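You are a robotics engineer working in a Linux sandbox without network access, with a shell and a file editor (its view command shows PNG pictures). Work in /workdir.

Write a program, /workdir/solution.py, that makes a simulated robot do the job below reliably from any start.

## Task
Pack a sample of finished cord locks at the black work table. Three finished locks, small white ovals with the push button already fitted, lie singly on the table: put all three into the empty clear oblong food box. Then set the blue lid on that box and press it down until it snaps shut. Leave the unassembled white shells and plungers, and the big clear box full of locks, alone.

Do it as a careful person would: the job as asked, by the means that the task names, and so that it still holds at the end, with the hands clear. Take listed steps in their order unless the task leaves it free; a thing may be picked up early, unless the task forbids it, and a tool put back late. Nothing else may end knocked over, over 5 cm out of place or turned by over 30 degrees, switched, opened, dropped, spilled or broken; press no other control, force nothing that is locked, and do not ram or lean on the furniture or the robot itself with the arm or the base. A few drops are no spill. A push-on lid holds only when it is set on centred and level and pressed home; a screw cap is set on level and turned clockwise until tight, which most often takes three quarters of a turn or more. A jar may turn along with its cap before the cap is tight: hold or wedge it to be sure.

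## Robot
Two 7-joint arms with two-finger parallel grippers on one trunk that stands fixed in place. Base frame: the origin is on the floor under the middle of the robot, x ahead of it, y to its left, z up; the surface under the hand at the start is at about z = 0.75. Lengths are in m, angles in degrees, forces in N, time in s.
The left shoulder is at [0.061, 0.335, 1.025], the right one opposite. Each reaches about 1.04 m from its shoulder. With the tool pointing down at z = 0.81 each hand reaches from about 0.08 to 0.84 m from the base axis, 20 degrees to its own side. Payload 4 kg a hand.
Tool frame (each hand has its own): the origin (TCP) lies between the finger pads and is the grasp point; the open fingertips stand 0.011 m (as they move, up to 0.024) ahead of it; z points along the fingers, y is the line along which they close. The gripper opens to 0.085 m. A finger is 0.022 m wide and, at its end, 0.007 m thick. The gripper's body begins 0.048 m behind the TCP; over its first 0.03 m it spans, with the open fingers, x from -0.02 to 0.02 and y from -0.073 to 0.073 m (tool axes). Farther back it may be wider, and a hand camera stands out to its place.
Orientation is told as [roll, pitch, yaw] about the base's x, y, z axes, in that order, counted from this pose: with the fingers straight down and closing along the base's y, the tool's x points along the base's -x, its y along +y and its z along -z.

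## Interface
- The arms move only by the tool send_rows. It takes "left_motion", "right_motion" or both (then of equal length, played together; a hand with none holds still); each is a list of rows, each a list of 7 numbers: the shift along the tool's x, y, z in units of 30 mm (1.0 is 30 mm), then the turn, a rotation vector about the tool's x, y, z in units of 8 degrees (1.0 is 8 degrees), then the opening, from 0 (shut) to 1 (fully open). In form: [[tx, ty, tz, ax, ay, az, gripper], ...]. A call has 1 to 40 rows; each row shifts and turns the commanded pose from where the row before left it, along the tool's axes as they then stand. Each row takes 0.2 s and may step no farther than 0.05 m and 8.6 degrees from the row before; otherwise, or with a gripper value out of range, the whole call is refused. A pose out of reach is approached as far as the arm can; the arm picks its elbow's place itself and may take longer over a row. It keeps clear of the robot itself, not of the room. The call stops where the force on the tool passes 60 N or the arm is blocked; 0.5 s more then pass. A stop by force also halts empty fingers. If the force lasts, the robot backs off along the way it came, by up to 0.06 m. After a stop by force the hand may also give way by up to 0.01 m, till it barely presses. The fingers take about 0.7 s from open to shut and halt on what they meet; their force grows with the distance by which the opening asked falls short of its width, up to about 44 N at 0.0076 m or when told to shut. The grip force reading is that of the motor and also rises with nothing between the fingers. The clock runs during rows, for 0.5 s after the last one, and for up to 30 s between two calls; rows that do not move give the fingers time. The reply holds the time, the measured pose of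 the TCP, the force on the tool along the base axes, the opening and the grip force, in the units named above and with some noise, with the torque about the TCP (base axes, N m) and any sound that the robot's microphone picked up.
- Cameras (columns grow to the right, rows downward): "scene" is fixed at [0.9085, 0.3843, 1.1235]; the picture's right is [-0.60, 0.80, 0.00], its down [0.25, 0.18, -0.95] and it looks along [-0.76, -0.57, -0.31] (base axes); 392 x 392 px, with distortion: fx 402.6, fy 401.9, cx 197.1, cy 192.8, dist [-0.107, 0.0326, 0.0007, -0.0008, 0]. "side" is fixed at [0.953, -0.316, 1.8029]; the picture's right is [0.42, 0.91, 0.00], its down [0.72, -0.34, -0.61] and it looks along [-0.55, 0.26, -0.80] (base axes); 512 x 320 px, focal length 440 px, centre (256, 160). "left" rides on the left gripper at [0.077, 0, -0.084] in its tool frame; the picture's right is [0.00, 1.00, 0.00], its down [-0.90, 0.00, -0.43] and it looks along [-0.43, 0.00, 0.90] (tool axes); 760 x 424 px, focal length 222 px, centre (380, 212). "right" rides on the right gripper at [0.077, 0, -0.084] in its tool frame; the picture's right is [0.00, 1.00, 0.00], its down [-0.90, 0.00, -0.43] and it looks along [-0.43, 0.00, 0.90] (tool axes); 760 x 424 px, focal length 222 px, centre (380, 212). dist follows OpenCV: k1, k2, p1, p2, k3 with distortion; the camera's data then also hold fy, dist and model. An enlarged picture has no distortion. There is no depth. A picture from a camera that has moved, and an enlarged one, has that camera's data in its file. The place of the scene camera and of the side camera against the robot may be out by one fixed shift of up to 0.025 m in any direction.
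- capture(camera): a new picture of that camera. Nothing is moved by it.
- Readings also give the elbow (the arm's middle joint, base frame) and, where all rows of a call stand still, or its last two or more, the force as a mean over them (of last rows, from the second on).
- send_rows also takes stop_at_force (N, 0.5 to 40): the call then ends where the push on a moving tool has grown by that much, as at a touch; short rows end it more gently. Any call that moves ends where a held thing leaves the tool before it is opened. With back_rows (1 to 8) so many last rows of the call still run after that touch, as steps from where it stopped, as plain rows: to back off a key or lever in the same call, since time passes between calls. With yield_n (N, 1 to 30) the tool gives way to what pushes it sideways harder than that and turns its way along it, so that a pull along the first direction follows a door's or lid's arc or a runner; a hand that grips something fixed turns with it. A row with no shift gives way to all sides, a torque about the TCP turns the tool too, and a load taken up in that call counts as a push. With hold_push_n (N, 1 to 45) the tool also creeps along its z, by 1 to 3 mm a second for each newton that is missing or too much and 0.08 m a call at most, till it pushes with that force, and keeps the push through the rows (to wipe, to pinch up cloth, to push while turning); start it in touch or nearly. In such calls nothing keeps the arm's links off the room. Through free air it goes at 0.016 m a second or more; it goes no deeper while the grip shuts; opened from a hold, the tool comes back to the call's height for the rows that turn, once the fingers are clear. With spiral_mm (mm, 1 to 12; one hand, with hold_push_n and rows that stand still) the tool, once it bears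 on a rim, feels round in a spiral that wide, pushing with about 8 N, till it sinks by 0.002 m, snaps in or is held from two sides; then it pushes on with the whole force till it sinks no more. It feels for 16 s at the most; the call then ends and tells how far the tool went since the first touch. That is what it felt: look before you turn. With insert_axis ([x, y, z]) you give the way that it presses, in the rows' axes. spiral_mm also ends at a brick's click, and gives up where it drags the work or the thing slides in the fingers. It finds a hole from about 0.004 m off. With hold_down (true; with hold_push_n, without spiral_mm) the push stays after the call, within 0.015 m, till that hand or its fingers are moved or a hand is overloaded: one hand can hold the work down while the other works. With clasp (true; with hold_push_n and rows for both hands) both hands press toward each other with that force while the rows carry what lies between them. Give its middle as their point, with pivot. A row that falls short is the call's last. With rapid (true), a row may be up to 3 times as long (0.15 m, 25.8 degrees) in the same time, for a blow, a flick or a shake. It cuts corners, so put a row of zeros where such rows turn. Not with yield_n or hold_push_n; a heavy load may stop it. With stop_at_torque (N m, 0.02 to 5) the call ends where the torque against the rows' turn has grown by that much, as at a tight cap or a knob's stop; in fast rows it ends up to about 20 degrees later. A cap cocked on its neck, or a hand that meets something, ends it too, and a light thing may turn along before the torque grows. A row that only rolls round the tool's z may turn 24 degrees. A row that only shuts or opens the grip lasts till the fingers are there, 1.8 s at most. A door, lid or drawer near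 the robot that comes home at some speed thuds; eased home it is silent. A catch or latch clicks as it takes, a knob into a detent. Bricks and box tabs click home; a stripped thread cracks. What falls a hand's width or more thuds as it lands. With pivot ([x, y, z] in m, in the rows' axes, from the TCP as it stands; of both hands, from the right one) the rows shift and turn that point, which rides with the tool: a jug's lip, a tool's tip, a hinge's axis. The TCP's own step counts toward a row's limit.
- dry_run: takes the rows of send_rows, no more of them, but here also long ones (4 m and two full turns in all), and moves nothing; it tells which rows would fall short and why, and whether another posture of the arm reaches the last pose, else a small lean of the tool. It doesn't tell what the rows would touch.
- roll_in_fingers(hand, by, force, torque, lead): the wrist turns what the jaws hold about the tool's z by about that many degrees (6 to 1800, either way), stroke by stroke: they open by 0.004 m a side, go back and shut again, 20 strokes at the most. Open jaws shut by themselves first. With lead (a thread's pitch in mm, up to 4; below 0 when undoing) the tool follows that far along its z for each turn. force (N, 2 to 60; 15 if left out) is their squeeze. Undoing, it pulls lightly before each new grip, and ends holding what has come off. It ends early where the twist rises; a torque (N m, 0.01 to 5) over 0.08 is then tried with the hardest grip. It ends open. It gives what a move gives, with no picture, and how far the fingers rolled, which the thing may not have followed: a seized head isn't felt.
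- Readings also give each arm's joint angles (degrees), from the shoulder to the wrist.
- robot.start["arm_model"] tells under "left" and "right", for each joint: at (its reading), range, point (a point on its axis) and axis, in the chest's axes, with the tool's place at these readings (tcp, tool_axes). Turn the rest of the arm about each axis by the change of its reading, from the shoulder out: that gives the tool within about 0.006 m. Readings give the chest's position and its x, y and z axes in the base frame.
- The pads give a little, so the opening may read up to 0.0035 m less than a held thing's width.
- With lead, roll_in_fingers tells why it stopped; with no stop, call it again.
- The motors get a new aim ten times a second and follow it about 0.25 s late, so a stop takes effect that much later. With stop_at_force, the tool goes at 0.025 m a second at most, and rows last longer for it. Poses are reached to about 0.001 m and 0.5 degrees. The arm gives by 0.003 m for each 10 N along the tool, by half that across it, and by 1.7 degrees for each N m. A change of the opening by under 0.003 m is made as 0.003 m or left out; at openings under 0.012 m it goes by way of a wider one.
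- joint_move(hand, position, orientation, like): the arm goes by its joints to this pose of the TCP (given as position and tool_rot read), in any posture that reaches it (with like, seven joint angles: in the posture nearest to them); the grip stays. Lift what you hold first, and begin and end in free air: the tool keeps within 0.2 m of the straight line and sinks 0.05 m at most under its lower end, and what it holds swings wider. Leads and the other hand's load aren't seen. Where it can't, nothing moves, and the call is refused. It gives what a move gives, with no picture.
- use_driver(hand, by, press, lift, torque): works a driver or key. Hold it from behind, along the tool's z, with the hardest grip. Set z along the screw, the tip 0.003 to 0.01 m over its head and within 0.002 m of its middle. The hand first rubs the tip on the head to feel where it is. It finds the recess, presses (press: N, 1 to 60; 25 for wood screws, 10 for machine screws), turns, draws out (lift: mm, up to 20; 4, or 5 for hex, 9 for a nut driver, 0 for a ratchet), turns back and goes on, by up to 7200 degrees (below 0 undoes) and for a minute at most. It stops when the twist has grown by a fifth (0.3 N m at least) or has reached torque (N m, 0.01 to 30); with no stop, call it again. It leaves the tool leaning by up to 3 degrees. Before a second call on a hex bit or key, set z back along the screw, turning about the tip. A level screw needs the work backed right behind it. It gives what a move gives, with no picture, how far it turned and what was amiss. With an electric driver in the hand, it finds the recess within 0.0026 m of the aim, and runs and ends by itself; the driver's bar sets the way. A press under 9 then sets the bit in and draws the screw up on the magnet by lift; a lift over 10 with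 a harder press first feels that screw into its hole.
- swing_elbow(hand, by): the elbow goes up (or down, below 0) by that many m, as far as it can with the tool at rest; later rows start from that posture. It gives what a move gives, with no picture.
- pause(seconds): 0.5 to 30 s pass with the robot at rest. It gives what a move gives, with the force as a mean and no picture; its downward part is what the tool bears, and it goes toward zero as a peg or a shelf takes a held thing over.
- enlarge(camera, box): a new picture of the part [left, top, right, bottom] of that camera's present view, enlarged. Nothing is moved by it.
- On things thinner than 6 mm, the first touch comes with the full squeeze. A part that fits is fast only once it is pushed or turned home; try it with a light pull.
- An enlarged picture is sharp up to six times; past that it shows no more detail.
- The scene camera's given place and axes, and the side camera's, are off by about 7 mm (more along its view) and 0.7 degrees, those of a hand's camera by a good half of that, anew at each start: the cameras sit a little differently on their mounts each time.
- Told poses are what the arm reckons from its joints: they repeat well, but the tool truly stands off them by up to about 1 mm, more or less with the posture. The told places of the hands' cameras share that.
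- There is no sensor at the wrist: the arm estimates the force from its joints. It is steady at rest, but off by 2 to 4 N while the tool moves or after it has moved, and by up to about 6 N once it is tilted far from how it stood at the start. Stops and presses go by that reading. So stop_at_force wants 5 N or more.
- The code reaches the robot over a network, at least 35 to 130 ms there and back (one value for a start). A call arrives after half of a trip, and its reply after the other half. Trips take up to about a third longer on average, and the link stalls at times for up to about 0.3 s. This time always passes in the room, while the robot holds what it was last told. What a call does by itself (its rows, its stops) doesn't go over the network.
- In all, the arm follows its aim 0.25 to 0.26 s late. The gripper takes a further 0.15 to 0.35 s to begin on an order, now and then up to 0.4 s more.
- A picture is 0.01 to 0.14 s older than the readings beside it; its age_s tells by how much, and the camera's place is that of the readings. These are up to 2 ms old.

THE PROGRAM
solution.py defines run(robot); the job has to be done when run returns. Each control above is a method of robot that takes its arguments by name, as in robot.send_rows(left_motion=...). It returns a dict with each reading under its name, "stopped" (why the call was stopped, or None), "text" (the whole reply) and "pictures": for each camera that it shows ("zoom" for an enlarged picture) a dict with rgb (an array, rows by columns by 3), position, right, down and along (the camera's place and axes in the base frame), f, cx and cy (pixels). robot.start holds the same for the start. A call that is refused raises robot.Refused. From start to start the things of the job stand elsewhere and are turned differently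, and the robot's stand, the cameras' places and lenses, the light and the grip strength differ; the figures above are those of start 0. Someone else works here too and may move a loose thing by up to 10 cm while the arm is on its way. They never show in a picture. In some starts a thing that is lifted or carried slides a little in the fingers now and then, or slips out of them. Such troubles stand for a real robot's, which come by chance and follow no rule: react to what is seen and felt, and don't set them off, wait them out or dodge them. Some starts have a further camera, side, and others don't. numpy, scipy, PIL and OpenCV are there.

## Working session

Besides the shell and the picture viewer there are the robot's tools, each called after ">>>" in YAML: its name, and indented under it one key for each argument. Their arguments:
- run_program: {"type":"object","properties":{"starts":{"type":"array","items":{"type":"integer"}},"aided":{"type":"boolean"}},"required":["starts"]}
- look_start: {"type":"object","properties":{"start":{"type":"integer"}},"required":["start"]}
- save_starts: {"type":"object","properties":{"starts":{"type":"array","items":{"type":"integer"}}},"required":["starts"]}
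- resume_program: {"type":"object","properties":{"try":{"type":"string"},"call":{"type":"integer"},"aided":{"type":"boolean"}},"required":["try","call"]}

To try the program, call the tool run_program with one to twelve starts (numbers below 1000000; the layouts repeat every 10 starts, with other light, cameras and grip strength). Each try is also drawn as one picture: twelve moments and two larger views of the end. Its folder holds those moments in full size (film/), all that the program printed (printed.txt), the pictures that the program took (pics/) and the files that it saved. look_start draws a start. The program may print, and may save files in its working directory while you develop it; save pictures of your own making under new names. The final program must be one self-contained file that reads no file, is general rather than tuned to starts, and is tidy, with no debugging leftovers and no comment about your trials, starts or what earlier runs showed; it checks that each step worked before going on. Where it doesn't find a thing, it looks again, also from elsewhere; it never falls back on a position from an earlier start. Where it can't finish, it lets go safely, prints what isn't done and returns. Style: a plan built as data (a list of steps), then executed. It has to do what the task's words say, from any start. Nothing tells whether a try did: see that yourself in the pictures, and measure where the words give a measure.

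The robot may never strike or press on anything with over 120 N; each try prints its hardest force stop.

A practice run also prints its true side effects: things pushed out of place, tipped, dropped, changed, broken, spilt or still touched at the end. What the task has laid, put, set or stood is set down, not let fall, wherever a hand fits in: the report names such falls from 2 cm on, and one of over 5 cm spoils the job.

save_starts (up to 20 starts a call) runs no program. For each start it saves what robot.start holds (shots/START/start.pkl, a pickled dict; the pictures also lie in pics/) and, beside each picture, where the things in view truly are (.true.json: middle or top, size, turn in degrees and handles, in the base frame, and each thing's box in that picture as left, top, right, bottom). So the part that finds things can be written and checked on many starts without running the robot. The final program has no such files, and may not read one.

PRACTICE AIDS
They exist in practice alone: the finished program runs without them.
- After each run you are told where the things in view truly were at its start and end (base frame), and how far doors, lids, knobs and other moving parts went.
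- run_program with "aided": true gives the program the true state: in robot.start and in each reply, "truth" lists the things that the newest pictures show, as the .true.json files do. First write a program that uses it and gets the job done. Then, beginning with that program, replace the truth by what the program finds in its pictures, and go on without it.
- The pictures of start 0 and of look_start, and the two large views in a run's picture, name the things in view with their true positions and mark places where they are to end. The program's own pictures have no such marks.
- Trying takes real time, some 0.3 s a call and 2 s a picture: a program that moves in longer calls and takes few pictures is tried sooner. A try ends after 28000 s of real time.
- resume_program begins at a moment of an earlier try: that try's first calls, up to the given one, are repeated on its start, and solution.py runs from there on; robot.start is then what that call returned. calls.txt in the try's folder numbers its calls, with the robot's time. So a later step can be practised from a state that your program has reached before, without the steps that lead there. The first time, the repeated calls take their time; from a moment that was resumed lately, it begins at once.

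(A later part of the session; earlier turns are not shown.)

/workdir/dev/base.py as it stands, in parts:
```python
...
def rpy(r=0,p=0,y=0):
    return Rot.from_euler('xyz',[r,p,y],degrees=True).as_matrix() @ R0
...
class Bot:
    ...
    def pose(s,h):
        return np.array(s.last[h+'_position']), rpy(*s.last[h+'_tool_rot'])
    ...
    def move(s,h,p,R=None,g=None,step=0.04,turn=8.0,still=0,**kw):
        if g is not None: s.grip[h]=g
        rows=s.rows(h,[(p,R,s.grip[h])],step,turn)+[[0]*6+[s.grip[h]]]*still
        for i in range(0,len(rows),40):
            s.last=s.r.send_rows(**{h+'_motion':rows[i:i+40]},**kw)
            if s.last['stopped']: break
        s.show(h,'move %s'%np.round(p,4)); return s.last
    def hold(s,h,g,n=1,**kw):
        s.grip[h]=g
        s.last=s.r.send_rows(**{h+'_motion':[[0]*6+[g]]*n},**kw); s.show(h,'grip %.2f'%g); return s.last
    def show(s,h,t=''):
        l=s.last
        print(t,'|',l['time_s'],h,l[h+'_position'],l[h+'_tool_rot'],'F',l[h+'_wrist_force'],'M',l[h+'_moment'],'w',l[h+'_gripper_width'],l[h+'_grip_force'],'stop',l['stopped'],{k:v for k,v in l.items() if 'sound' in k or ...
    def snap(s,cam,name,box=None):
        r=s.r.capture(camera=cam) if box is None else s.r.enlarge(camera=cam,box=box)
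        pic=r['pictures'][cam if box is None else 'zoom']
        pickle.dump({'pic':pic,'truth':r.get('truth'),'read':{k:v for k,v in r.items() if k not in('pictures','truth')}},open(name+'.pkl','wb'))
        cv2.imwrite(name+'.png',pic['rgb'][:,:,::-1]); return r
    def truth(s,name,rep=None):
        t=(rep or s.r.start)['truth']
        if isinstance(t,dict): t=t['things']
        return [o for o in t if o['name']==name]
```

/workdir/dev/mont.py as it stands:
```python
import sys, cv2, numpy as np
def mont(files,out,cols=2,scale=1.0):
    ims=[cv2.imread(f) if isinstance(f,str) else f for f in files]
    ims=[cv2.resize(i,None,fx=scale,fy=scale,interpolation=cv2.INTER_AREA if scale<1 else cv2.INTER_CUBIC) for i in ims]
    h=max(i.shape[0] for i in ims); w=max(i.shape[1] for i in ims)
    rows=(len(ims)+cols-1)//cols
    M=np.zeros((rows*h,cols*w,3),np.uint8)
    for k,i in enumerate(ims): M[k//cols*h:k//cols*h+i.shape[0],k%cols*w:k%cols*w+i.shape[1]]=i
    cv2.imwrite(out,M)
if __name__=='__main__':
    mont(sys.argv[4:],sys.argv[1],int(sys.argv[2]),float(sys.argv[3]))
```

>>> run_program:
  starts: [0]
  aided: true

```text
start 0: the program ran to its end; ended at 130 s after 85 calls; force stops 0; side effects: none; picture: runs/003_start0/film.png
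truly, at the start (base frame, m): finished cord lock middle [0.58, 0.03, 0.754], turned 90.0 degrees; lidded box middle [0.381, -0.09, 0.78], turned -170.0 degrees; finished cord lock middle [0.44, -0.23, 0.754], turned 90.0 degrees; finished cord lock middle [0.36, -0.21, 0.754], turned 90.0 degrees; cord lock button middle [0.447, -0.23, 0.754], slid to -0.0 (shut 0.0, open 0.004); bench scale tare button middle [0.584, -0.185, 0.769], slid to -0.0 (shut 0.0, open 0.002); cord lock button middle [0.367, -0.21, 0.754], slid to -0.0 (shut 0.0, open 0.004); parts scoop middle [0.648, -0.262, 0.771], turned -180.0 degrees; lid middle [0.46, 0.121, 0.763], turned 90.0 degrees; spring stock bag middle [0.622, -0.445, 0.761]; bench scale middle [0.67, -0.13, 0.759], turned -90.0 degrees; cord lock button middle [0.587, 0.03, 0.754], slid to -0.0 (shut 0.0, open 0.004); shell stock bag middle [0.619, -0.551, 0.766]; clear cup middle [0.755, -0.465, 0.785], turned 90.0 degrees; purple cord bag middle [0.826, -0.317, 0.785]; long lilac cord middle [0.826, -0.314, 0.782]
truly, at the end (base frame, m): finished cord lock middle [0.58, 0.03, 0.754], turned 90.0 degrees; lidded box middle [0.381, -0.09, 0.78], turned -170.0 degrees; finished cord lock middle [0.44, -0.23, 0.754], turned 90.0 degrees; finished cord lock middle [0.36, -0.21, 0.754], turned 90.0 degrees; lid middle [0.461, 0.121, 0.763], turned 91.0 degrees; cord lock button middle [0.587, 0.03, 0.754], slid to -0.0 (shut 0.0, open 0.004); bench scale tare button middle [0.584, -0.185, 0.769], slid to -0.0 (shut 0.0, open 0.002); bench scale middle [0.67, -0.13, 0.759], turned -90.0 degrees; parts scoop middle [0.648, -0.262, 0.771], turned -180.0 degrees; work lamp middle [0.83, 0.011, 0.978], turned 0.0 degrees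; work lamp switch middle [0.877, 0.083, 0.772], slid to -0.0 (shut 0.0, open 0.002); purple cord bag middle [0.826, -0.317, 0.785]; long lilac cord middle [0.826, -0.314, 0.782]; long lilac cord middle [0.827, -0.315, 0.776]
truly, parts that move: cord lock button slides from 0 (shut) to 4 (open) mm: -0 at the start, -0 to -0 on the way, -0 at the end; bench scale tare button slides from 0 (shut) to 2 (open) mm: -0 at the start, -0 to -0 on the way, -0 at the end; work lamp switch slides from 0 (shut) to 2 (open) mm: -0 at the start, -0 to -0 on the way, -0 at the end
4602, 0.1906, 0.8077] [0.1, 0.0, 0.3] F [-1.1, -2.0, 0.3] M [0.4, -0.12, -0.01] w 0.0 31.3 stop None {}
move [0.46  0.191 0.775] | 110.0 left [0.4604, 0.1905, 0.7923] [0.1, 0.1, 0.3] F [-0.5, -0.5, 1.8] M [0.18, -0.01, -0.03] w 0.0 31.5 stop stopped in row 11 (left hand): the force on the tool changed by as much as was asked; the commanded pose now lies on the row's line, as far along as the tool got {}
   TOUCH 0.46 0.191 [0.4604, 0.1905, 0.7923] [-0.5, -0.5, 1.8] 0.0 stopped in row 11 (left hand): the force on the tool changed by as much as was asked; the commanded pose now lies on the row's line, as far along as the tool got
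move [0.46  0.191 0.808] | 110.8 left [0.4602, 0.1911, 0.8079] [0.1, 0.0, -0.2] F [-0.4, -0.6, -0.5] M [0.18, 0.02, -0.1] w 0.0 31.6 stop None {}
move [0.46  0.201 0.808] | 112.0 left [0.4598, 0.2013, 0.8075] [-0.3, -0.3, -0.1] F [-0.5, -2.0, -0.1] M [0.35, -0.09, -0.03] w 0.0 31.0 stop None {}
move [0.46  0.201 0.775] | 114.7 left [0.4601, 0.2007, 0.7918] [0.1, 0.0, -0.1] F [-1.8, -0.6, 2.2] M [0.24, -0.19, -0.08] w 0.0 31.5 stop stopped in row 10 (left hand): the force on the tool changed by as much as was asked; the commanded pose now lies on the row's line, as far along as the tool got {}
   TOUCH 0.46 0.201 [0.4601, 0.2007, 0.7918] [-1.8, -0.6, 2.2] 0.0 stopped in row 10 (left hand): the force on the tool changed by as much as was asked; the commanded pose now lies on the row's line, as far along as the tool got
move [0.46  0.201 0.808] | 115.5 left [0.4592, 0.2006, 0.8081] [0.1, -0.1, -0.1] F [-0.9, 0.0, -1.1] M [0.29, -0.04, 0.03] w 0.0 31.5 stop None {}
move [0.45 0.1  0.9 ] | 116.9 left [0.4509, 0.1009, 0.9004] [-0.4, 0.1, 0.4] F [-0.2, 0.6, -0.4] M [-0.01, 0.05, -0.07] w 0.0851 0.0 stop None {}
move [0.46 0.2  0.85] | 120.9 left [0.4593, 0.1838, 0.8591] [-6.0, -33.8, -71.5] F [-2.1, -2.5, 1.6] M [0.58, -0.12, 0.33] w 0.0851 0.0 stop None {}
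move [0.46 0.22 0.8 ] | 121.8 left [0.4577, 0.1858, 0.8576] [-6.0, -33.9, -71.7] F [-1.3, -2.7, 2.1] M [0.53, -0.13, 0.24] w 0.0851 0.2 stop None {}
move [0.46 0.22 0.9 ] | 125.0 left [0.4604, 0.2194, 0.9007] [0.1, 0.0, -0.1] F [-1.2, -0.4, -1.0] M [0.17, -0.15, 0.0] w 0.0851 0.0 stop None {}
move [ 0.5  -0.05  0.95] | 127.4 right [0.5005, -0.0497, 0.9495] [-0.2, 0.0, 60.0] F [1.2, -2.1, 0.7] M [0.3, 0.14, -0.11] w 0.0851 0.0 stop None {}
move [ 0.5  -0.02  0.85] | 129.3 right [0.4994, -0.0341, 0.8965] [1.8, -10.9, 81.1] F [0.9, -0.8, 0.5] M [0.01, 0.14, 0.03] w 0.0851 0.0 stop None {}
```

```bash
cd /workdir; R=runs/003_start0; grep TOUCH $R/printed.txt | cut -c1-100; grep -n -A25 "^time_s" $R/printed.txt | head -30; python3 dev/mont.py dbg/m.png 2 1 $R/a.png $R/az.png $R/b.png $R/bz.png
```

```text
   TOUCH 0.34 0.1 [0.3397, 0.1002, 0.7616] [-0.8, -0.1, 2.6] 0.0851 stopped in row 15 (left hand): t
   TOUCH 0.34 0.1 [0.3404, 0.0999, 0.7701] [-1.4, 0.2, 1.9] 0.0591 stopped in row 11 (left hand): th
   TOUCH 0.34 0.1 [0.3396, 0.1001, 0.7729] [-0.9, -0.9, 2.2] 0.0422 stopped in row 9 (left hand): th
   TOUCH 0.34 0.1 [0.3402, 0.0999, 0.7743] [-0.5, -0.6, 1.0] 0.029 stopped in row 7 (left hand): the
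   TOUCH 0.34 0.1 [0.3397, 0.0997, 0.775] [-0.6, -1.0, 2.6] 0.0172 stopped in row 7 (left hand): the
   TOUCH 0.34 0.1 [0.339, 0.0996, 0.7746] [0.0, -1.1, 1.1] 0.0 stopped in row 8 (left hand): the for
   TOUCH 0.46 0.121 [0.4609, 0.1209, 0.7934] [-1.1, 0.2, 2.1] 0.0 stopped in row 10 (left hand): the
   TOUCH 0.44 0.121 [0.4405, 0.121, 0.7933] [-1.2, -1.1, 2.9] 0.0 stopped in row 8 (left hand): the 
   TOUCH 0.435 0.121 [0.4353, 0.1213, 0.7933] [-1.6, -0.3, 2.0] 0.0 stopped in row 8 (left hand): th
   TOUCH 0.432 0.121 [0.432, 0.1207, 0.7933] [-1.1, 0.1, 1.1] 0.0 stopped in row 8 (left hand): the 
   TOUCH 0.429 0.121 [0.429, 0.1208, 0.7935] [-0.4, 0.2, 1.3] 0.0 stopped in row 8 (left hand): the 
   TOUCH 0.426 0.121 [0.4256, 0.1205, 0.7964] [-0.2, -0.6, 2.1] 0.0 stopped in row 7 (left hand): th
   TOUCH 0.422 0.121 [0.4221, 0.1205, 0.796] [-1.4, 0.0, 2.1] 0.0 stopped in row 7 (left hand): the 
   TOUCH 0.416 0.121 [0.4161, 0.1206, 0.7961] [-1.7, -1.1, 1.4] 0.0 stopped in row 7 (left hand): th
   TOUCH 0.46 0.041 [0.4603, 0.0413, 0.8018] [-0.3, 0.0, 2.9] 0.0 stopped in row 6 (left hand): the 
   TOUCH 0.46 0.051 [0.4596, 0.0505, 0.8013] [-0.5, -0.4, 1.2] 0.0 stopped in row 6 (left hand): the
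   TOUCH 0.46 0.061 [0.4605, 0.0611, 0.7967] [-0.6, -0.4, 2.6] 0.0 stopped in row 9 (left hand): the
   TOUCH 0.46 0.071 [0.4604, 0.071, 0.7961] [-1.0, -0.5, 2.0] 0.0 stopped in row 9 (left hand): the 
   TOUCH 0.46 0.171 [0.46, 0.171, 0.79] [0.3, -1.4, 2.9] 0.0 stopped in row 12 (left hand): the forc
   TOUCH 0.46 0.181 [0.459, 0.1813, 0.7892] [0.1, 0.1, 1.7] 0.0 stopped in row 12 (left hand): the f
   TOUCH 0.46 0.191 [0.4604, 0.1905, 0.7923] [-0.5, -0.5, 1.8] 0.0 stopped in row 11 (left hand): th
   TOUCH 0.46 0.201 [0.4601, 0.2007, 0.7918] [-1.8, -0.6, 2.2] 0.0 stopped in row 10 (left hand): th
32:time_s: 37.5
33-left_position: [0.339, 0.0996, 0.7746]
34-left_tool_rot: [0.1, 0.0, -0.1]
35-left_wrist_force: [0.0, -1.1, 1.1]
36-left_moment: [0.5, -0.02, 0.16]
37-left_gripper_width: 0.0
38-left_grip_force: 31.5
39-left_joint angles: [25.5, 36.2, -19.1, 121.7, 26.3, 26.0, 115.0]
40-left_elbow: [0.2852, 0.2289, 1.366]
41-right_position: [0.4677, -0.2783, 1.038]
42-right_tool_rot: [0.0, 0.0, 0.0]
43-right_wrist_force: [0.2, -1.3, -0.1]
44-right_moment: [0.17, 0.02, -0.18]
45-right_gripper_width: 0.0851
46-right_grip_force: 0.0
47-right_joint angles: [-38.8, 32.4, -75.2, 89.1, 31.5, 82.8, 141.8]
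48-right_elbow: [0.2259, -0.476, 1.3831]
49-left joints allow a turn about the tool's z of: [100.0, -360.0]
50-chest position: [0.0001, 0.0, 1.0249]
51-chest axes: [[1.0, 0.0, 0.0], [0.0, 1.0, 0.0], [0.0, 0.0, 1.0]]
52-stopped in row 8 (left hand): the force on the tool changed by as much as was asked; the commanded pose now lies on the row's line, as far along as the tool got
53-move [0.34 0.1  0.82] | 41.3 left [0.3394, 0.1002, 0.8198] [0.0, 0.0, 89.9] F [-0.5, -1.1, -0.6] M [0.37, -0.12, -0.1] w 0.0 31.2 stop None {}
54-move [0.46  0.121 0.82 ] | 42.7 left [0.4596, 0.1209, 0.8193] [0.2, 0.0, 89.7] F [-0.8, 1.3, 0.0] M [-0.07, 0.02, 0.28] w 0.0 32.1 stop None {}
55-move [0.46  0.121 0.805] | 43.9 left [0.4604, 0.1208, 0.8056] [0.1, 0.0, 90.2] F [-1.4, -1.0, 1.5] M [0.28, -0.29, 0.12] w 0.0 32.2 stop None {}
56-move [0.46  0.121 0.775] | 46.5 left [0.4609, 0.1209, 0.7934] [0.1, 0.0, 90.3] F [-1.1, 0.2, 2.1] M [0.27, -0.12, 0.22] w 0.0 33.6 stop stopped in row 10 (left hand): the force on the tool changed by as much as was asked; the commanded pose now lies on the row's line, as far along as the tool got {}
57-   TOUCH 0.46 0.121 [0.4609, 0.1209, 0.7934] [-1.1, 0.2, 2.1] 0.0 stopped in row 10 (left hand): the force on the tool changed by as much as was asked; the commanded pose now lies on the row's line, as far along as the tool got
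```

View /workdir/dbg/m.png

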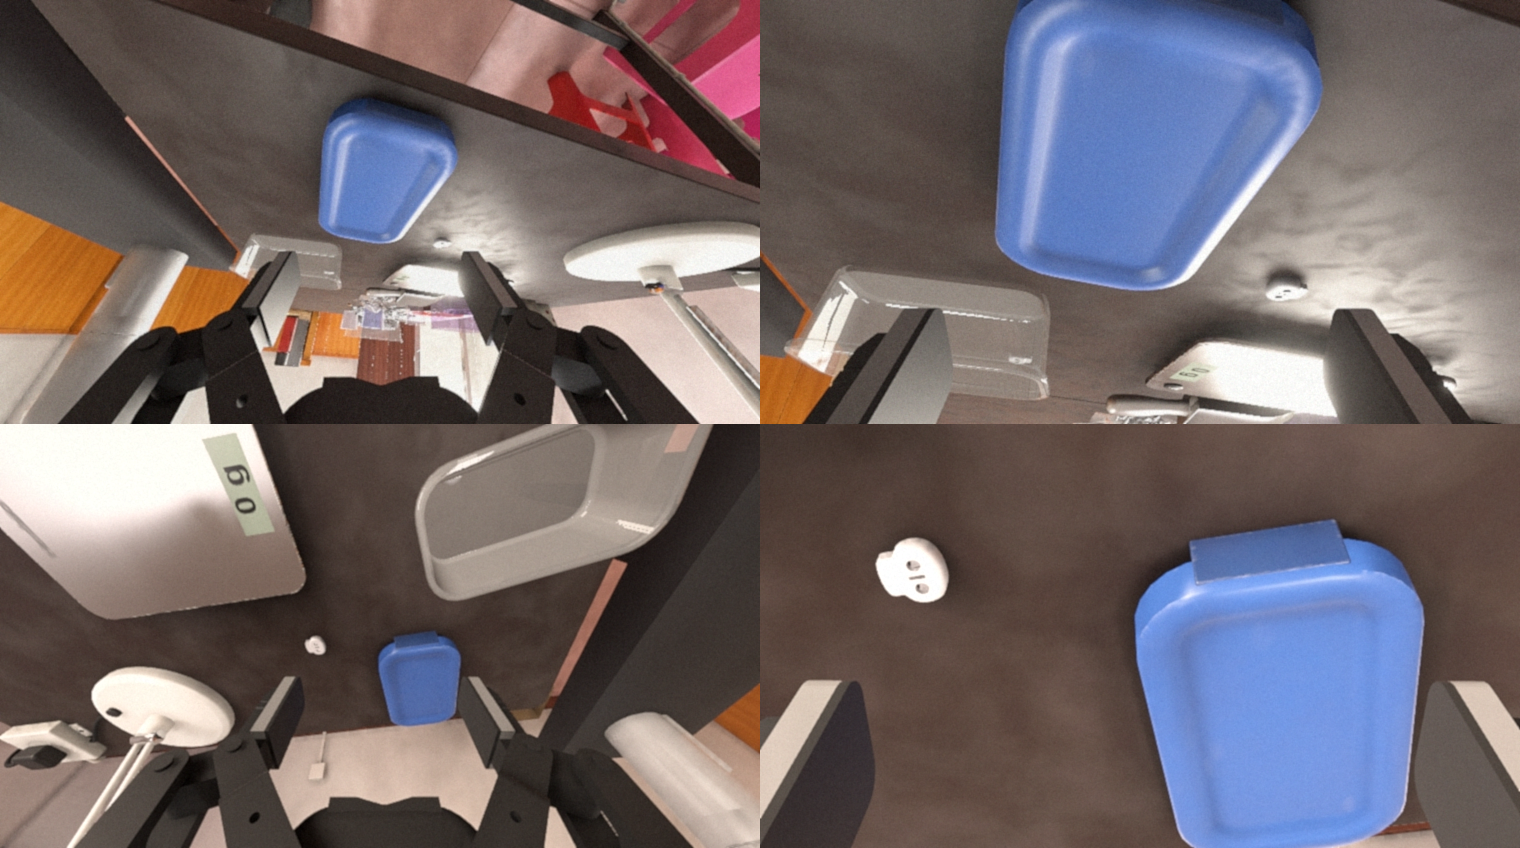

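```bash
cd /workdir; cat > dev/e3.py <<'EOF'
def tr(b,name):
    r=b.r.capture(camera='side' if 'side' in b.r.start['pictures'] else 'scene')
    o=b.truth(name,r); print('   TRUTH',o); return o
def run(robot):
    b=Bot(robot)
    lid=np.array(b.truth('lid')[0]['centre']); bx=b.truth('lidded box')[0]; box=np.array(bx['centre'])
    byaw=bx['yaw']%180
    locks=[np.array(o['centre']) for o in b.truth('finished cord lock')]
    u=np.array([np.cos(np.radians(byaw)),np.sin(np.radians(byaw)),0]); v=np.array([-u[1],u[0],0])
    h='left'
    b.move('right',[0.4,-0.45,1.05],rpy())
    slots=[(-0.02,-0.012),(0.02,-0.012),(0,0.014)]
    for L,(a,c) in zip(locks,slots):
        R=rpy()
        b.move(h,[L[0],L[1],0.87],R,g=0.5)
        b.move(h,[L[0],L[1],0.785],R,still=1)
        b.move(h,[L[0],L[1],0.7758],R,step=0.004,still=1,stop_at_force=8)
        b.hold(h,0.2,1); b.hold(h,0.2,2)
        b.move(h,[L[0],L[1],0.86],R)
        b.snap(h,'held%d'%b.n); b.n+=1
        R=rpy(0,0,(byaw+90)%180 if (byaw+90)%180<150 else (byaw+90)%180-180)
        P=box+a*u+c*v
        b.move(h,[P[0],P[1],0.86],R)
        b.move(h,[P[0],P[1],0.79],R,step=0.01,stop_at_force=8)
        b.move(h,[P[0],P[1],0.775],R,step=0.003,stop_at_force=6)
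        b.snap(h,'in%d'%b.n); b.snap('scene','ins%d'%b.n,[120,190,220,290])
        b.hold(h,0.38,1); b.hold(h,0.38,2)
        b.move(h,[P[0],P[1],0.87],R)
        tr(b,'finished cord lock')
    b.snap(h,'filled')
    R=Rot.from_euler('x',-3.2,degrees=True).as_matrix()@rpy(0,0,90)
    G=np.array([lid[0]-0.0435,lid[1],0.7688])
    n=-R[:,2]
    b.move(h,G+n*0.10,R,g=0.3)
    b.move(h,G+n*0.034,R,still=1)
    r=b.move(h,G+n*0.02,R,step=0.002,stop_at_force=6)
    p,_=b.pose(h)
    b.move(h,p+n*0.0007,R,still=1)
    b.hold(h,0,1); b.hold(h,0,2)
    b.snap(h,'lid0'); tr(b,'lid')
    b.move(h,p+n*0.03,R,step=0.01,still=1)
    b.snap(h,'lid1'); tr(b,'lid')
    b.move(h,p+n*0.08,rpy(0,0,90),step=0.02,still=1)
    b.snap(h,'lid2'); tr(b,'lid')
    R=rpy(0,0,byaw)
    P=box+0.0435*R[:,1]
    b.move(h,[P[0],P[1],0.875],R,step=0.02,still=2)
    b.snap(h,'lid3'); tr(b,'lid'); b.snap('scene','lid3s',[120,180,220,280])
    r=b.move(h,[P[0],P[1],0.82],R,step=0.003,stop_at_force=6)
    print(r['text'])
    b.snap(h,'lid4'); tr(b,'lid'); tr(b,'lidded box'); b.snap('scene','lid4s',[120,190,220,290])
    b.hold(h,0.3,1); b.hold(h,0.3,2)
    b.move(h,[P[0],P[1],0.88],R)
    b.snap(h,'lid5'); tr(b,'lid'); b.snap('scene','lid5s',[120,190,220,290])
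    b.move(h,[box[0],box[1],0.86],R,g=0,still=2)
    r=b.move(h,[box[0],box[1],0.82],R,step=0.003,stop_at_force=6)
    for k in range(10):
        p,_=b.pose(h)
        b.last=robot.send_rows(left_motion=[[0,0,0.0015/0.03,0,0,0,0]]+[[0]*7]*2); b.show(h,'press'); print(b.last['text'].split('chest axes')[1])
        if b.last['left_wrist_force'][2]>42: break
    b.move(h,[box[0],box[1],0.9],R)
    b.snap(h,'lid6'); tr(b,'lid'); b.snap('scene','lid6s',[120,190,220,290])
EOF
cat dev/base.py dev/e3.py > solution.py
```

```text
(no output)
```

>>> run_program:
  starts: [0]
  aided: true

```text
start 0: the program ran to its end; ended at 109 s after 95 calls; force stops 0; side effects: none; picture: runs/004_start0/film.png
truly, at the start (base frame, m): finished cord lock middle [0.58, 0.03, 0.754], turned 90.0 degrees; lidded box middle [0.381, -0.09, 0.78], turned -170.0 degrees; finished cord lock middle [0.44, -0.23, 0.754], turned 90.0 degrees; finished cord lock middle [0.36, -0.21, 0.754], turned 90.0 degrees; cord lock button middle [0.447, -0.23, 0.754], slid to -0.0 (shut 0.0, open 0.004); bench scale tare button middle [0.584, -0.185, 0.769], slid to -0.0 (shut 0.0, open 0.002); cord lock button middle [0.367, -0.21, 0.754], slid to -0.0 (shut 0.0, open 0.004); parts scoop middle [0.648, -0.262, 0.771], turned -180.0 degrees; lid middle [0.46, 0.121, 0.763], turned 90.0 degrees; spring stock bag middle [0.622, -0.445, 0.761]; bench scale middle [0.67, -0.13, 0.759], turned -90.0 degrees; cord lock button middle [0.587, 0.03, 0.754], slid to -0.0 (shut 0.0, open 0.004); shell stock bag middle [0.619, -0.551, 0.766]; clear cup middle [0.755, -0.465, 0.785], turned 90.0 degrees; purple cord bag middle [0.826, -0.317, 0.785]; long lilac cord middle [0.826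, -0.314, 0.782]
truly, at the end (base frame, m): finished cord lock middle [0.363, -0.104, 0.758], turned -170.0 degrees; lidded box middle [0.381, -0.09, 0.78], turned -170.0 degrees; finished cord lock middle [0.403, -0.097, 0.758], turned -169.0 degrees; finished cord lock middle [0.377, -0.075, 0.758], turned -170.0 degrees; lid middle [0.38, -0.09, 0.815], turned 10.0 degrees; cord lock button middle [0.402, -0.091, 0.758], slid to -0.0 (shut 0.0, open 0.004); cord lock button middle [0.362, -0.097, 0.758], slid to -0.0 (shut 0.0, open 0.004); cord lock button middle [0.376, -0.068, 0.758], slid to -0.0 (shut 0.0, open 0.004); bench scale tare button middle [0.584, -0.185, 0.769], slid to -0.0 (shut 0.0, open 0.002); bench scale middle [0.67, -0.13, 0.759], turned -90.0 degrees; parts scoop middle [0.648, -0.262, 0.771], turned -180.0 degrees; spring stock bag middle [0.622, -0.445, 0.761]; shell stock bag middle [0.619, -0.551, 0.766]; scorched reject shell middle [0.565, -0.72, 0.754], turned 125.0 degrees; clear cup middle [0.755, -0.465, 0.785], turned 90.0 degrees
truly, parts that move: cord lock button slides from 0 (shut) to 4 (open) mm: -0 at the start, -0 to -0 on the way, -0 at the end; bench scale tare button slides from 0 (shut) to 2 (open) mm: -0 at the start, -0 to -0 on the way, -0 at the end
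5.3 left [0.3808, -0.0903, 0.8471] [0.1, 0.1, 10.2] F [-0.1, 0.5, 1.6] M [0.06, 0.01, 0.08] w 0.0 34.9 stop stopped in row 7 (left hand): the force on the tool changed by as much as was asked; the commanded pose now lies on the row's line, as far along as the tool got {}
press | 96.5 left [0.3809, -0.0904, 0.8467] [0.1, 0.0, 10.2] F [-0.8, 0.9, 3.8] M [0.1, -0.02, 0.08] w 0.0 35.4 stop None {}
: [[1.0, 0.0, 0.0001], [0.0, 1.0, 0.0], [-0.0001, 0.0, 1.0]]
press | 97.7 left [0.381, -0.0906, 0.8466] [0.1, -0.1, 10.2] F [-0.9, 1.3, 5.9] M [0.1, 0.01, 0.09] w 0.0 33.3 stop None {}
: [[1.0, 0.0, 0.0001], [0.0, 1.0, 0.0], [-0.0001, 0.0, 1.0]]
press | 99.0 left [0.3811, -0.0908, 0.8467] [-0.1, -0.2, 10.2] F [-0.6, 0.8, 6.9] M [0.1, -0.03, 0.07] w 0.0 33.7 stop None {}
: [[1.0, 0.0, 0.0001], [0.0, 1.0, 0.0], [-0.0001, 0.0, 1.0]]
press | 100.2 left [0.3812, -0.0909, 0.8465] [-0.1, -0.3, 10.2] F [-1.4, 1.7, 10.3] M [0.13, -0.07, 0.08] w 0.0 33.9 stop None {}
: [[1.0, 0.0, 0.0002], [0.0, 1.0, -0.0001], [-0.0002, 0.0001, 1.0]]
press | 101.4 left [0.3814, -0.0911, 0.8464] [-0.1, -0.3, 10.2] F [-1.5, 1.7, 12.1] M [0.16, -0.05, 0.09] w 0.0 34.8 stop None {}
: [[1.0, 0.0, 0.0002], [0.0, 1.0, -0.0001], [-0.0002, 0.0001, 1.0]]
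press | 102.6 left [0.3816, -0.0916, 0.8463] [-0.1, -0.4, 10.2] F [-2.0, 2.2, 13.8] M [0.17, -0.1, 0.11] w 0.0 34.6 stop None {}
: [[1.0, 0.0, 0.0002], [0.0, 1.0, -0.0001], [-0.0002, 0.0001, 1.0]]
press | 103.8 left [0.3817, -0.0918, 0.8462] [-0.3, -0.5, 10.2] F [-1.5, 2.1, 16.7] M [0.11, -0.11, 0.1] w 0.0 33.6 stop None {}
: [[1.0, 0.0, 0.0002], [0.0, 1.0, -0.0001], [-0.0002, 0.0001, 1.0]]
press | 105.0 left [0.3817, -0.092, 0.844] [-0.3, -0.5, 10.1] F [-1.0, 0.1, 14.9] M [0.27, 0.01, 0.06] w 0.0 33.5 stop None {}
: [[1.0, 0.0, 0.0002], [0.0, 1.0, -0.0001], [-0.0002, 0.0001, 1.0]]
press | 106.3 left [0.3818, -0.0922, 0.844] [-0.3, -0.5, 10.2] F [-1.4, 1.1, 17.2] M [0.3, 0.0, 0.06] w 0.0 34.3 stop None {}
: [[1.0, 0.0, 0.0002], [0.0, 1.0, -0.0001], [-0.0002, 0.0001, 1.0]]
press | 107.5 left [0.3819, -0.0923, 0.8439] [-0.4, -0.7, 10.2] F [-1.6, 1.0, 20.0] M [0.31, -0.06, 0.08] w 0.0 34.2 stop None {}
: [[1.0, 0.0, 0.0003], [0.0, 1.0, -0.0001], [-0.0003, 0.0001, 1.0]]
move [ 0.381 -0.09   0.9  ] | 108.5 left [0.3808, -0.0886, 0.8883] [0.6, 0.8, 9.7] F [-1.2, -0.4, -0.3] M [0.23, -0.16, -0.13] w 0.0 35.5 stop None {}
   TRUTH [{'name': 'lid', 'centre': [0.38, -0.09, 0.815], 'size': [0.17, 0.098, 0.017], 'yaw': 10.0, 'tilt': 4, 'foot_top_z': [0.8, 0.829]}]
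```

```bash
cd /workdir; R=runs/004_start0; grep -E "^(move|grip|   TRUTH)" $R/printed.txt | cut -c1-190 | sed 's/stopped in row.*/STOP/'; python3 dev/mont.py dbg/m.png 2 1 $R/held0.png $R/in3.png $R/lid0.png $R/lid2.png $R/lid3.png $R/lid4.png $R/lid5.png $R/lid6.png; python3 dev/mont.py dbg/m2.png 4 1 $R/ins1.png $R/ins2.png $R/ins3.png $R/lid3s.png $R/lid4s.png $R/lid5s.png $R/lid6s.png
```

```text
move [ 0.4  -0.45  1.05] | 1.6 right [0.399, -0.4503, 1.0495] [0.3, -0.2, 0.0] F [0.6, -0.2, -0.4] M [0.0, 0.09, 0.04] w 0.0851 0.0 stop None {}
move [0.58 0.03 0.87] | 3.8 left [0.581, 0.0299, 0.8698] [0.0, 0.3, 0.2] F [-1.7, 0.7, -0.3] M [-0.05, -0.2, 0.15] w 0.0422 0.1 stop None {}
move [0.58  0.03  0.785] | 5.2 left [0.5797, 0.0304, 0.7852] [-0.1, -0.4, -0.2] F [-1.6, -0.6, 1.0] M [0.22, -0.3, -0.06] w 0.0422 0.0 stop None {}
move [0.58   0.03   0.7758] | 6.7 left [0.5801, 0.0302, 0.7759] [0.3, -0.1, -0.1] F [-0.3, -0.1, 1.3] M [0.21, -0.11, 0.08] w 0.0422 0.1 stop None {}
grip 0.20 | 8.6 left [0.5801, 0.03, 0.7764] [0.2, 0.0, -0.1] F [-0.6, -0.2, 1.0] M [0.18, -0.1, -0.05] w 0.0241 25.9 stop None {}
grip 0.20 | 9.6 left [0.58, 0.0301, 0.7762] [0.2, 0.1, -0.1] F [-0.8, -0.1, 1.0] M [0.15, -0.15, -0.02] w 0.0241 25.9 stop None {}
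move [0.58 0.03 0.86] | 10.8 left [0.5804, 0.0303, 0.8598] [0.2, 0.1, -0.1] F [-1.2, -0.2, -0.8] M [0.34, -0.11, 0.1] w 0.0241 25.9 stop None {}
move [ 0.3634 -0.1053  0.86  ] | 14.2 left [0.3636, -0.1062, 0.8601] [-0.1, 0.3, 100.0] F [-0.6, 0.9, 0.1] M [-0.11, -0.02, -0.01] w 0.0241 25.9 stop None {}
move [ 0.3634 -0.1053  0.79  ] | 17.6 left [0.363, -0.1056, 0.7892] [0.0, 0.2, 100.4] F [-2.4, -1.1, 1.1] M [0.14, -0.27, -0.12] w 0.0241 26.1 stop None {}
move [ 0.3634 -0.1053  0.775 ] | 19.5 left [0.364, -0.1056, 0.78] [0.0, 0.2, 99.9] F [-0.7, -1.2, 2.5] M [0.38, -0.11, 0.14] w 0.0241 26.3 stop STOP
grip 0.38 | 21.0 left [0.364, -0.1056, 0.78] [0.2, -0.2, 99.9] F [-0.9, -1.4, 1.5] M [0.41, -0.09, 0.12] w 0.0327 0.1 stop None {}
grip 0.38 | 22.1 left [0.364, -0.1056, 0.7801] [0.2, -0.2, 99.9] F [-0.6, -1.0, 1.5] M [0.34, -0.06, 0.15] w 0.0327 0.1 stop None {}
move [ 0.3634 -0.1053  0.87  ] | 23.3 left [0.3626, -0.1039, 0.87] [0.0, 0.1, 99.9] F [-1.2, -0.2, -0.5] M [0.17, 0.15, 0.02] w 0.0327 0.1 stop None {}
   TRUTH [{'name': 'finished cord lock', 'centre': [0.363, -0.105, 0.758], 'size': [0.024, 0.007, 0.017], 'yaw': -170.0, 'tilt': 90, 'foot_top_z': [0.754, 0.761]}, {'name': 'finished cord lo
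move [ 0.44 -0.23  0.87] | 26.6 left [0.4404, -0.2307, 0.8696] [0.0, -0.1, 0.0] F [-1.1, -0.3, 1.1] M [0.19, -0.05, -0.01] w 0.0429 0.0 stop None {}
move [ 0.44  -0.23   0.785] | 28.0 left [0.4398, -0.2297, 0.7854] [0.0, -0.1, 0.2] F [-0.4, -1.3, 0.8] M [0.35, 0.03, -0.08] w 0.0429 0.1 stop None {}
move [ 0.44   -0.23    0.7758] | 29.4 left [0.4402, -0.2303, 0.7766] [0.0, -0.1, -0.3] F [-1.6, -1.0, 0.8] M [0.26, -0.12, 0.0] w 0.0429 0.0 stop None {}
grip 0.20 | 31.5 left [0.4402, -0.2303, 0.7765] [0.0, -0.1, -0.3] F [-1.5, -0.7, 0.9] M [0.21, -0.11, -0.03] w 0.0241 26.4 stop None {}
grip 0.20 | 32.5 left [0.4402, -0.2303, 0.7765] [0.0, -0.1, -0.3] F [-1.4, -0.9, 0.9] M [0.21, -0.12, 0.0] w 0.0241 26.4 stop None {}
move [ 0.44 -0.23  0.86] | 33.8 left [0.4406, -0.2299, 0.8594] [0.1, 0.0, 0.2] F [-0.3, -1.0, -0.7] M [0.15, 0.08, 0.03] w 0.0241 26.4 stop None {}
move [ 0.4028 -0.0983  0.86  ] | 37.1 left [0.4027, -0.0985, 0.8601] [0.1, 0.1, 99.8] F [-0.3, -2.0, 0.0] M [0.43, -0.21, 0.07] w 0.0241 26.2 stop None {}
move [ 0.4028 -0.0983  0.79  ] | 40.5 left [0.4023, -0.0989, 0.7889] [0.2, 0.0, 100.3] F [-0.7, -0.4, 2.0] M [0.23, -0.08, 0.18] w 0.0241 26.0 stop None {}
move [ 0.4028 -0.0983  0.775 ] | 42.4 left [0.4027, -0.0983, 0.78] [-0.3, -0.2, 100.2] F [-0.1, -1.5, 1.6] M [0.52, -0.03, 0.1] w 0.0241 26.5 stop STOP
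grip 0.38 | 43.9 left [0.4027, -0.0984, 0.78] [-0.2, -0.2, 100.3] F [-0.3, -1.6, 1.2] M [0.5, -0.04, 0.12] w 0.0327 0.0 stop None {}
grip 0.38 | 44.9 left [0.4028, -0.0984, 0.78] [-0.2, -0.2, 100.3] F [-0.2, -1.3, 1.1] M [0.46, -0.05, 0.12] w 0.0327 0.1 stop None {}
move [ 0.4028 -0.0983  0.87  ] | 46.1 left [0.4026, -0.098, 0.8701] [-0.1, 0.1, 99.8] F [-1.2, -1.1, -0.2] M [0.09, -0.1, 0.11] w 0.0327 0.0 stop None {}
   TRUTH [{'name': 'finished cord lock', 'centre': [0.363, -0.105, 0.758], 'size': [0.024, 0.007, 0.017], 'yaw': -170.0, 'tilt': 90, 'foot_top_z': [0.754, 0.761]}, {'name': 'finished cord lo
move [ 0.36 -0.21  0.87] | 49.5 left [0.3597, -0.2101, 0.8703] [-0.1, -0.1, -0.3] F [-0.4, -0.3, -1.7] M [0.24, 0.11, -0.03] w 0.0429 0.0 stop None {}
move [ 0.36  -0.21   0.785] | 50.9 left [0.3599, -0.2088, 0.7848] [-0.1, -0.1, -0.1] F [-0.9, -0.6, 0.8] M [0.21, -0.22, -0.03] w 0.0429 0.1 stop None {}
move [ 0.36   -0.21    0.7758] | 52.3 left [0.36, -0.2104, 0.7762] [0.3, 0.2, 0.5] F [-1.0, -0.9, 2.0] M [0.22, -0.17, 0.0] w 0.0429 0.2 stop None {}
grip 0.20 | 54.2 left [0.36, -0.2104, 0.7765] [0.2, 0.1, 0.4] F [-1.2, -0.9, 1.9] M [0.22, -0.21, -0.01] w 0.0241 25.9 stop None {}
grip 0.20 | 55.2 left [0.36, -0.2104, 0.7765] [0.2, 0.1, 0.5] F [-1.2, -1.0, 2.0] M [0.2, -0.21, -0.01] w 0.0241 26.3 stop None {}
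move [ 0.36 -0.21  0.86] | 56.5 left [0.3603, -0.2096, 0.8596] [0.0, 0.1, -0.1] F [-1.1, -0.4, 0.6] M [0.14, -0.09, 0.05] w 0.0241 27.0 stop None {}
move [ 0.3786 -0.0762  0.86  ] | 59.8 left [0.3792, -0.0766, 0.859] [0.0, 0.3, 100.0] F [-1.5, -2.2, 0.6] M [0.47, -0.27, 0.05] w 0.0241 25.9 stop None {}
move [ 0.3786 -0.0762  0.79  ] | 63.2 left [0.3783, -0.0755, 0.7891] [0.0, 0.1, 99.8] F [-1.4, -1.1, 2.0] M [0.15, -0.14, 0.12] w 0.0241 26.2 stop None {}
move [ 0.3786 -0.0762  0.775 ] | 65.2 left [0.378, -0.0773, 0.7801] [0.2, -0.3, 99.8] F [-1.4, -0.2, 0.9] M [0.16, -0.07, -0.04] w 0.0241 26.4 stop STOP
grip 0.38 | 66.6 left [0.3775, -0.0763, 0.7802] [0.2, -0.3, 99.8] F [-0.3, -0.8, 0.0] M [0.23, 0.06, -0.07] w 0.0327 0.2 stop None {}
grip 0.38 | 67.7 left [0.3775, -0.0763, 0.7802] [0.2, -0.3, 99.8] F [-0.2, -0.4, -0.3] M [0.15, 0.1, -0.07] w 0.0327 0.0 stop None {}
move [ 0.3786 -0.0762  0.87  ] | 68.9 left [0.3786, -0.0763, 0.8702] [0.0, 0.1, 100.3] F [0.1, -0.7, -0.6] M [0.23, 0.04, -0.05] w 0.0327 0.0 stop None {}
   TRUTH [{'name': 'finished cord lock', 'centre': [0.363, -0.105, 0.758], 'size': [0.024, 0.007, 0.017], 'yaw': -170.0, 'tilt': 90, 'foot_top_z': [0.754, 0.761]}, {'name': 'finished cord lo
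move [0.4165 0.1266 0.8686] | 71.0 left [0.4165, 0.1266, 0.8689] [-0.3, 3.3, 89.7] F [-1.7, -1.1, 0.0] M [0.28, -0.21, -0.02] w 0.0257 0.0 stop None {}
move [0.4165 0.1229 0.8027] | 72.2 left [0.4164, 0.1225, 0.8024] [0.0, 3.0, 90.4] F [-0.8, 0.5, 1.2] M [0.0, 0.02, -0.07] w 0.0257 0.1 stop None {}
move [0.4165 0.1221 0.7888] | 74.2 left [0.4172, 0.1224, 0.7918] [-0.2, 3.1, 89.8] F [-2.1, 0.4, 5.8] M [0.27, -0.07, 0.08] w 0.0257 0.0 stop None {}
move [0.4172 0.1224 0.7925] | 75.2 left [0.4169, 0.1226, 0.7919] [0.0, 3.4, 89.8] F [-2.3, -1.3, 6.2] M [0.44, -0.16, 0.05] w 0.0257 0.0 stop None {}
grip 0.00 | 76.6 left [0.4181, 0.1226, 0.7931] [0.0, 3.5, 89.9] F [-0.6, -0.5, 6.8] M [0.25, -0.09, -0.03] w 0.0119 43.9 stop None {}
grip 0.00 | 77.7 left [0.4181, 0.1226, 0.7931] [0.0, 3.5, 89.9] F [-0.8, -0.3, 6.8] M [0.21, -0.12, -0.04] w 0.0119 43.6 stop None {}
   TRUTH [{'name': 'lid', 'centre': [0.461, 0.12, 0.763], 'size': [0.17, 0.098, 0.017], 'yaw': 90.0, 'tilt': 3, 'foot_top_z': [0.75, 0.777]}]
move [0.4172 0.1241 0.8218] | 79.3 left [0.4154, 0.124, 0.8188] [0.5, 3.4, 89.9] F [-1.0, -1.4, -0.3] M [0.34, 0.08, -0.05] w 0.0119 43.6 stop None {}
   TRUTH [{'name': 'lid', 'centre': [0.458, 0.122, 0.789], 'size': [0.17, 0.098, 0.017], 'yaw': 90.0, 'tilt': 3, 'foot_top_z': [0.775, 0.802]}]
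move [0.4172 0.1269 0.8717] | 81.0 left [0.4175, 0.1268, 0.8716] [-0.2, -0.2, 90.3] F [-0.4, 0.2, -1.1] M [0.26, -0.07, -0.04] w 0.0119 43.7 stop None {}
   TRUTH [{'name': 'lid', 'centre': [0.46, 0.127, 0.842], 'size': [0.17, 0.098, 0.017], 'yaw': 90.0, 'tilt': 0, 'foot_top_z': [0.833, 0.851]}]
move [ 0.3734 -0.0472  0.875 ] | 84.5 left [0.373, -0.0469, 0.8741] [0.2, -0.2, 10.1] F [-0.8, 0.7, 0.1] M [0.04, -0.09, 0.11] w 0.0119 42.9 stop None {}
   TRUTH [{'name': 'lid', 'centre': [0.38, -0.089, 0.844], 'size': [0.17, 0.098, 0.017], 'yaw': 10.0, 'tilt': 0, 'foot_top_z': [0.836, 0.853]}]
move [ 0.3734 -0.0472  0.82  ] | 87.9 left [0.3732, -0.0476, 0.8478] [-0.3, -0.1, 9.6] F [-1.5, -0.9, -0.5] M [0.32, -0.26, 0.18] w 0.0119 43.5 stop STOP
   TRUTH [{'name': 'lid', 'centre': [0.38, -0.09, 0.819], 'size': [0.17, 0.098, 0.017], 'yaw': 10.0, 'tilt': 2, 'foot_top_z': [0.808, 0.83]}]
   TRUTH [{'name': 'lidded box', 'centre': [0.382, -0.091, 0.78], 'size': [0.162, 0.09, 0.061], 'yaw': -170.0, 'tilt': 0, 'foot_top_z': [0.75, 0.811]}]
grip 0.30 | 89.6 left [0.3733, -0.0477, 0.8479] [0.1, 0.1, 9.6] F [-0.5, -0.6, 0.4] M [0.28, -0.1, 0.22] w 0.0257 0.1 stop None {}
grip 0.30 | 90.7 left [0.3734, -0.0477, 0.8479] [0.1, 0.1, 9.6] F [-0.8, -0.4, 0.4] M [0.26, -0.15, 0.22] w 0.0257 0.0 stop None {}
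move [ 0.3734 -0.0472  0.88  ] | 91.5 left [0.373, -0.046, 0.8801] [-0.4, -0.2, 10.2] F [-1.1, -0.7, -0.9] M [0.13, -0.07, 0.04] w 0.0257 0.0 stop None {}
   TRUTH [{'name': 'lid', 'centre': [0.379, -0.089, 0.817], 'size': [0.17, 0.098, 0.017], 'yaw': 10.0, 'tilt': 7, 'foot_top_z': [0.798, 0.835]}]
move [ 0.381 -0.09   0.86 ] | 93.3 left [0.3808, -0.0903, 0.8596] [0.1, 0.1, 10.1] F [-1.9, -0.4, 1.3] M [0.08, -0.12, -0.01] w 0.0 35.5 stop None {}
move [ 0.381 -0.09   0.82 ] | 95.3 left [0.3808, -0.0903, 0.8471] [0.1, 0.1, 10.2] F [-0.1, 0.5, 1.6] M [0.06, 0.01, 0.08] w 0.0 34.9 stop STOP
move [ 0.381 -0.09   0.9  ] | 108.5 left [0.3808, -0.0886, 0.8883] [0.6, 0.8, 9.7] F [-1.2, -0.4, -0.3] M [0.23, -0.16, -0.13] w 0.0 35.5 stop None {}
   TRUTH [{'name': 'lid', 'centre': [0.38, -0.09, 0.815], 'size': [0.17, 0.098, 0.017], 'yaw': 10.0, 'tilt': 4, 'foot_top_z': [0.8, 0.829]}]
```

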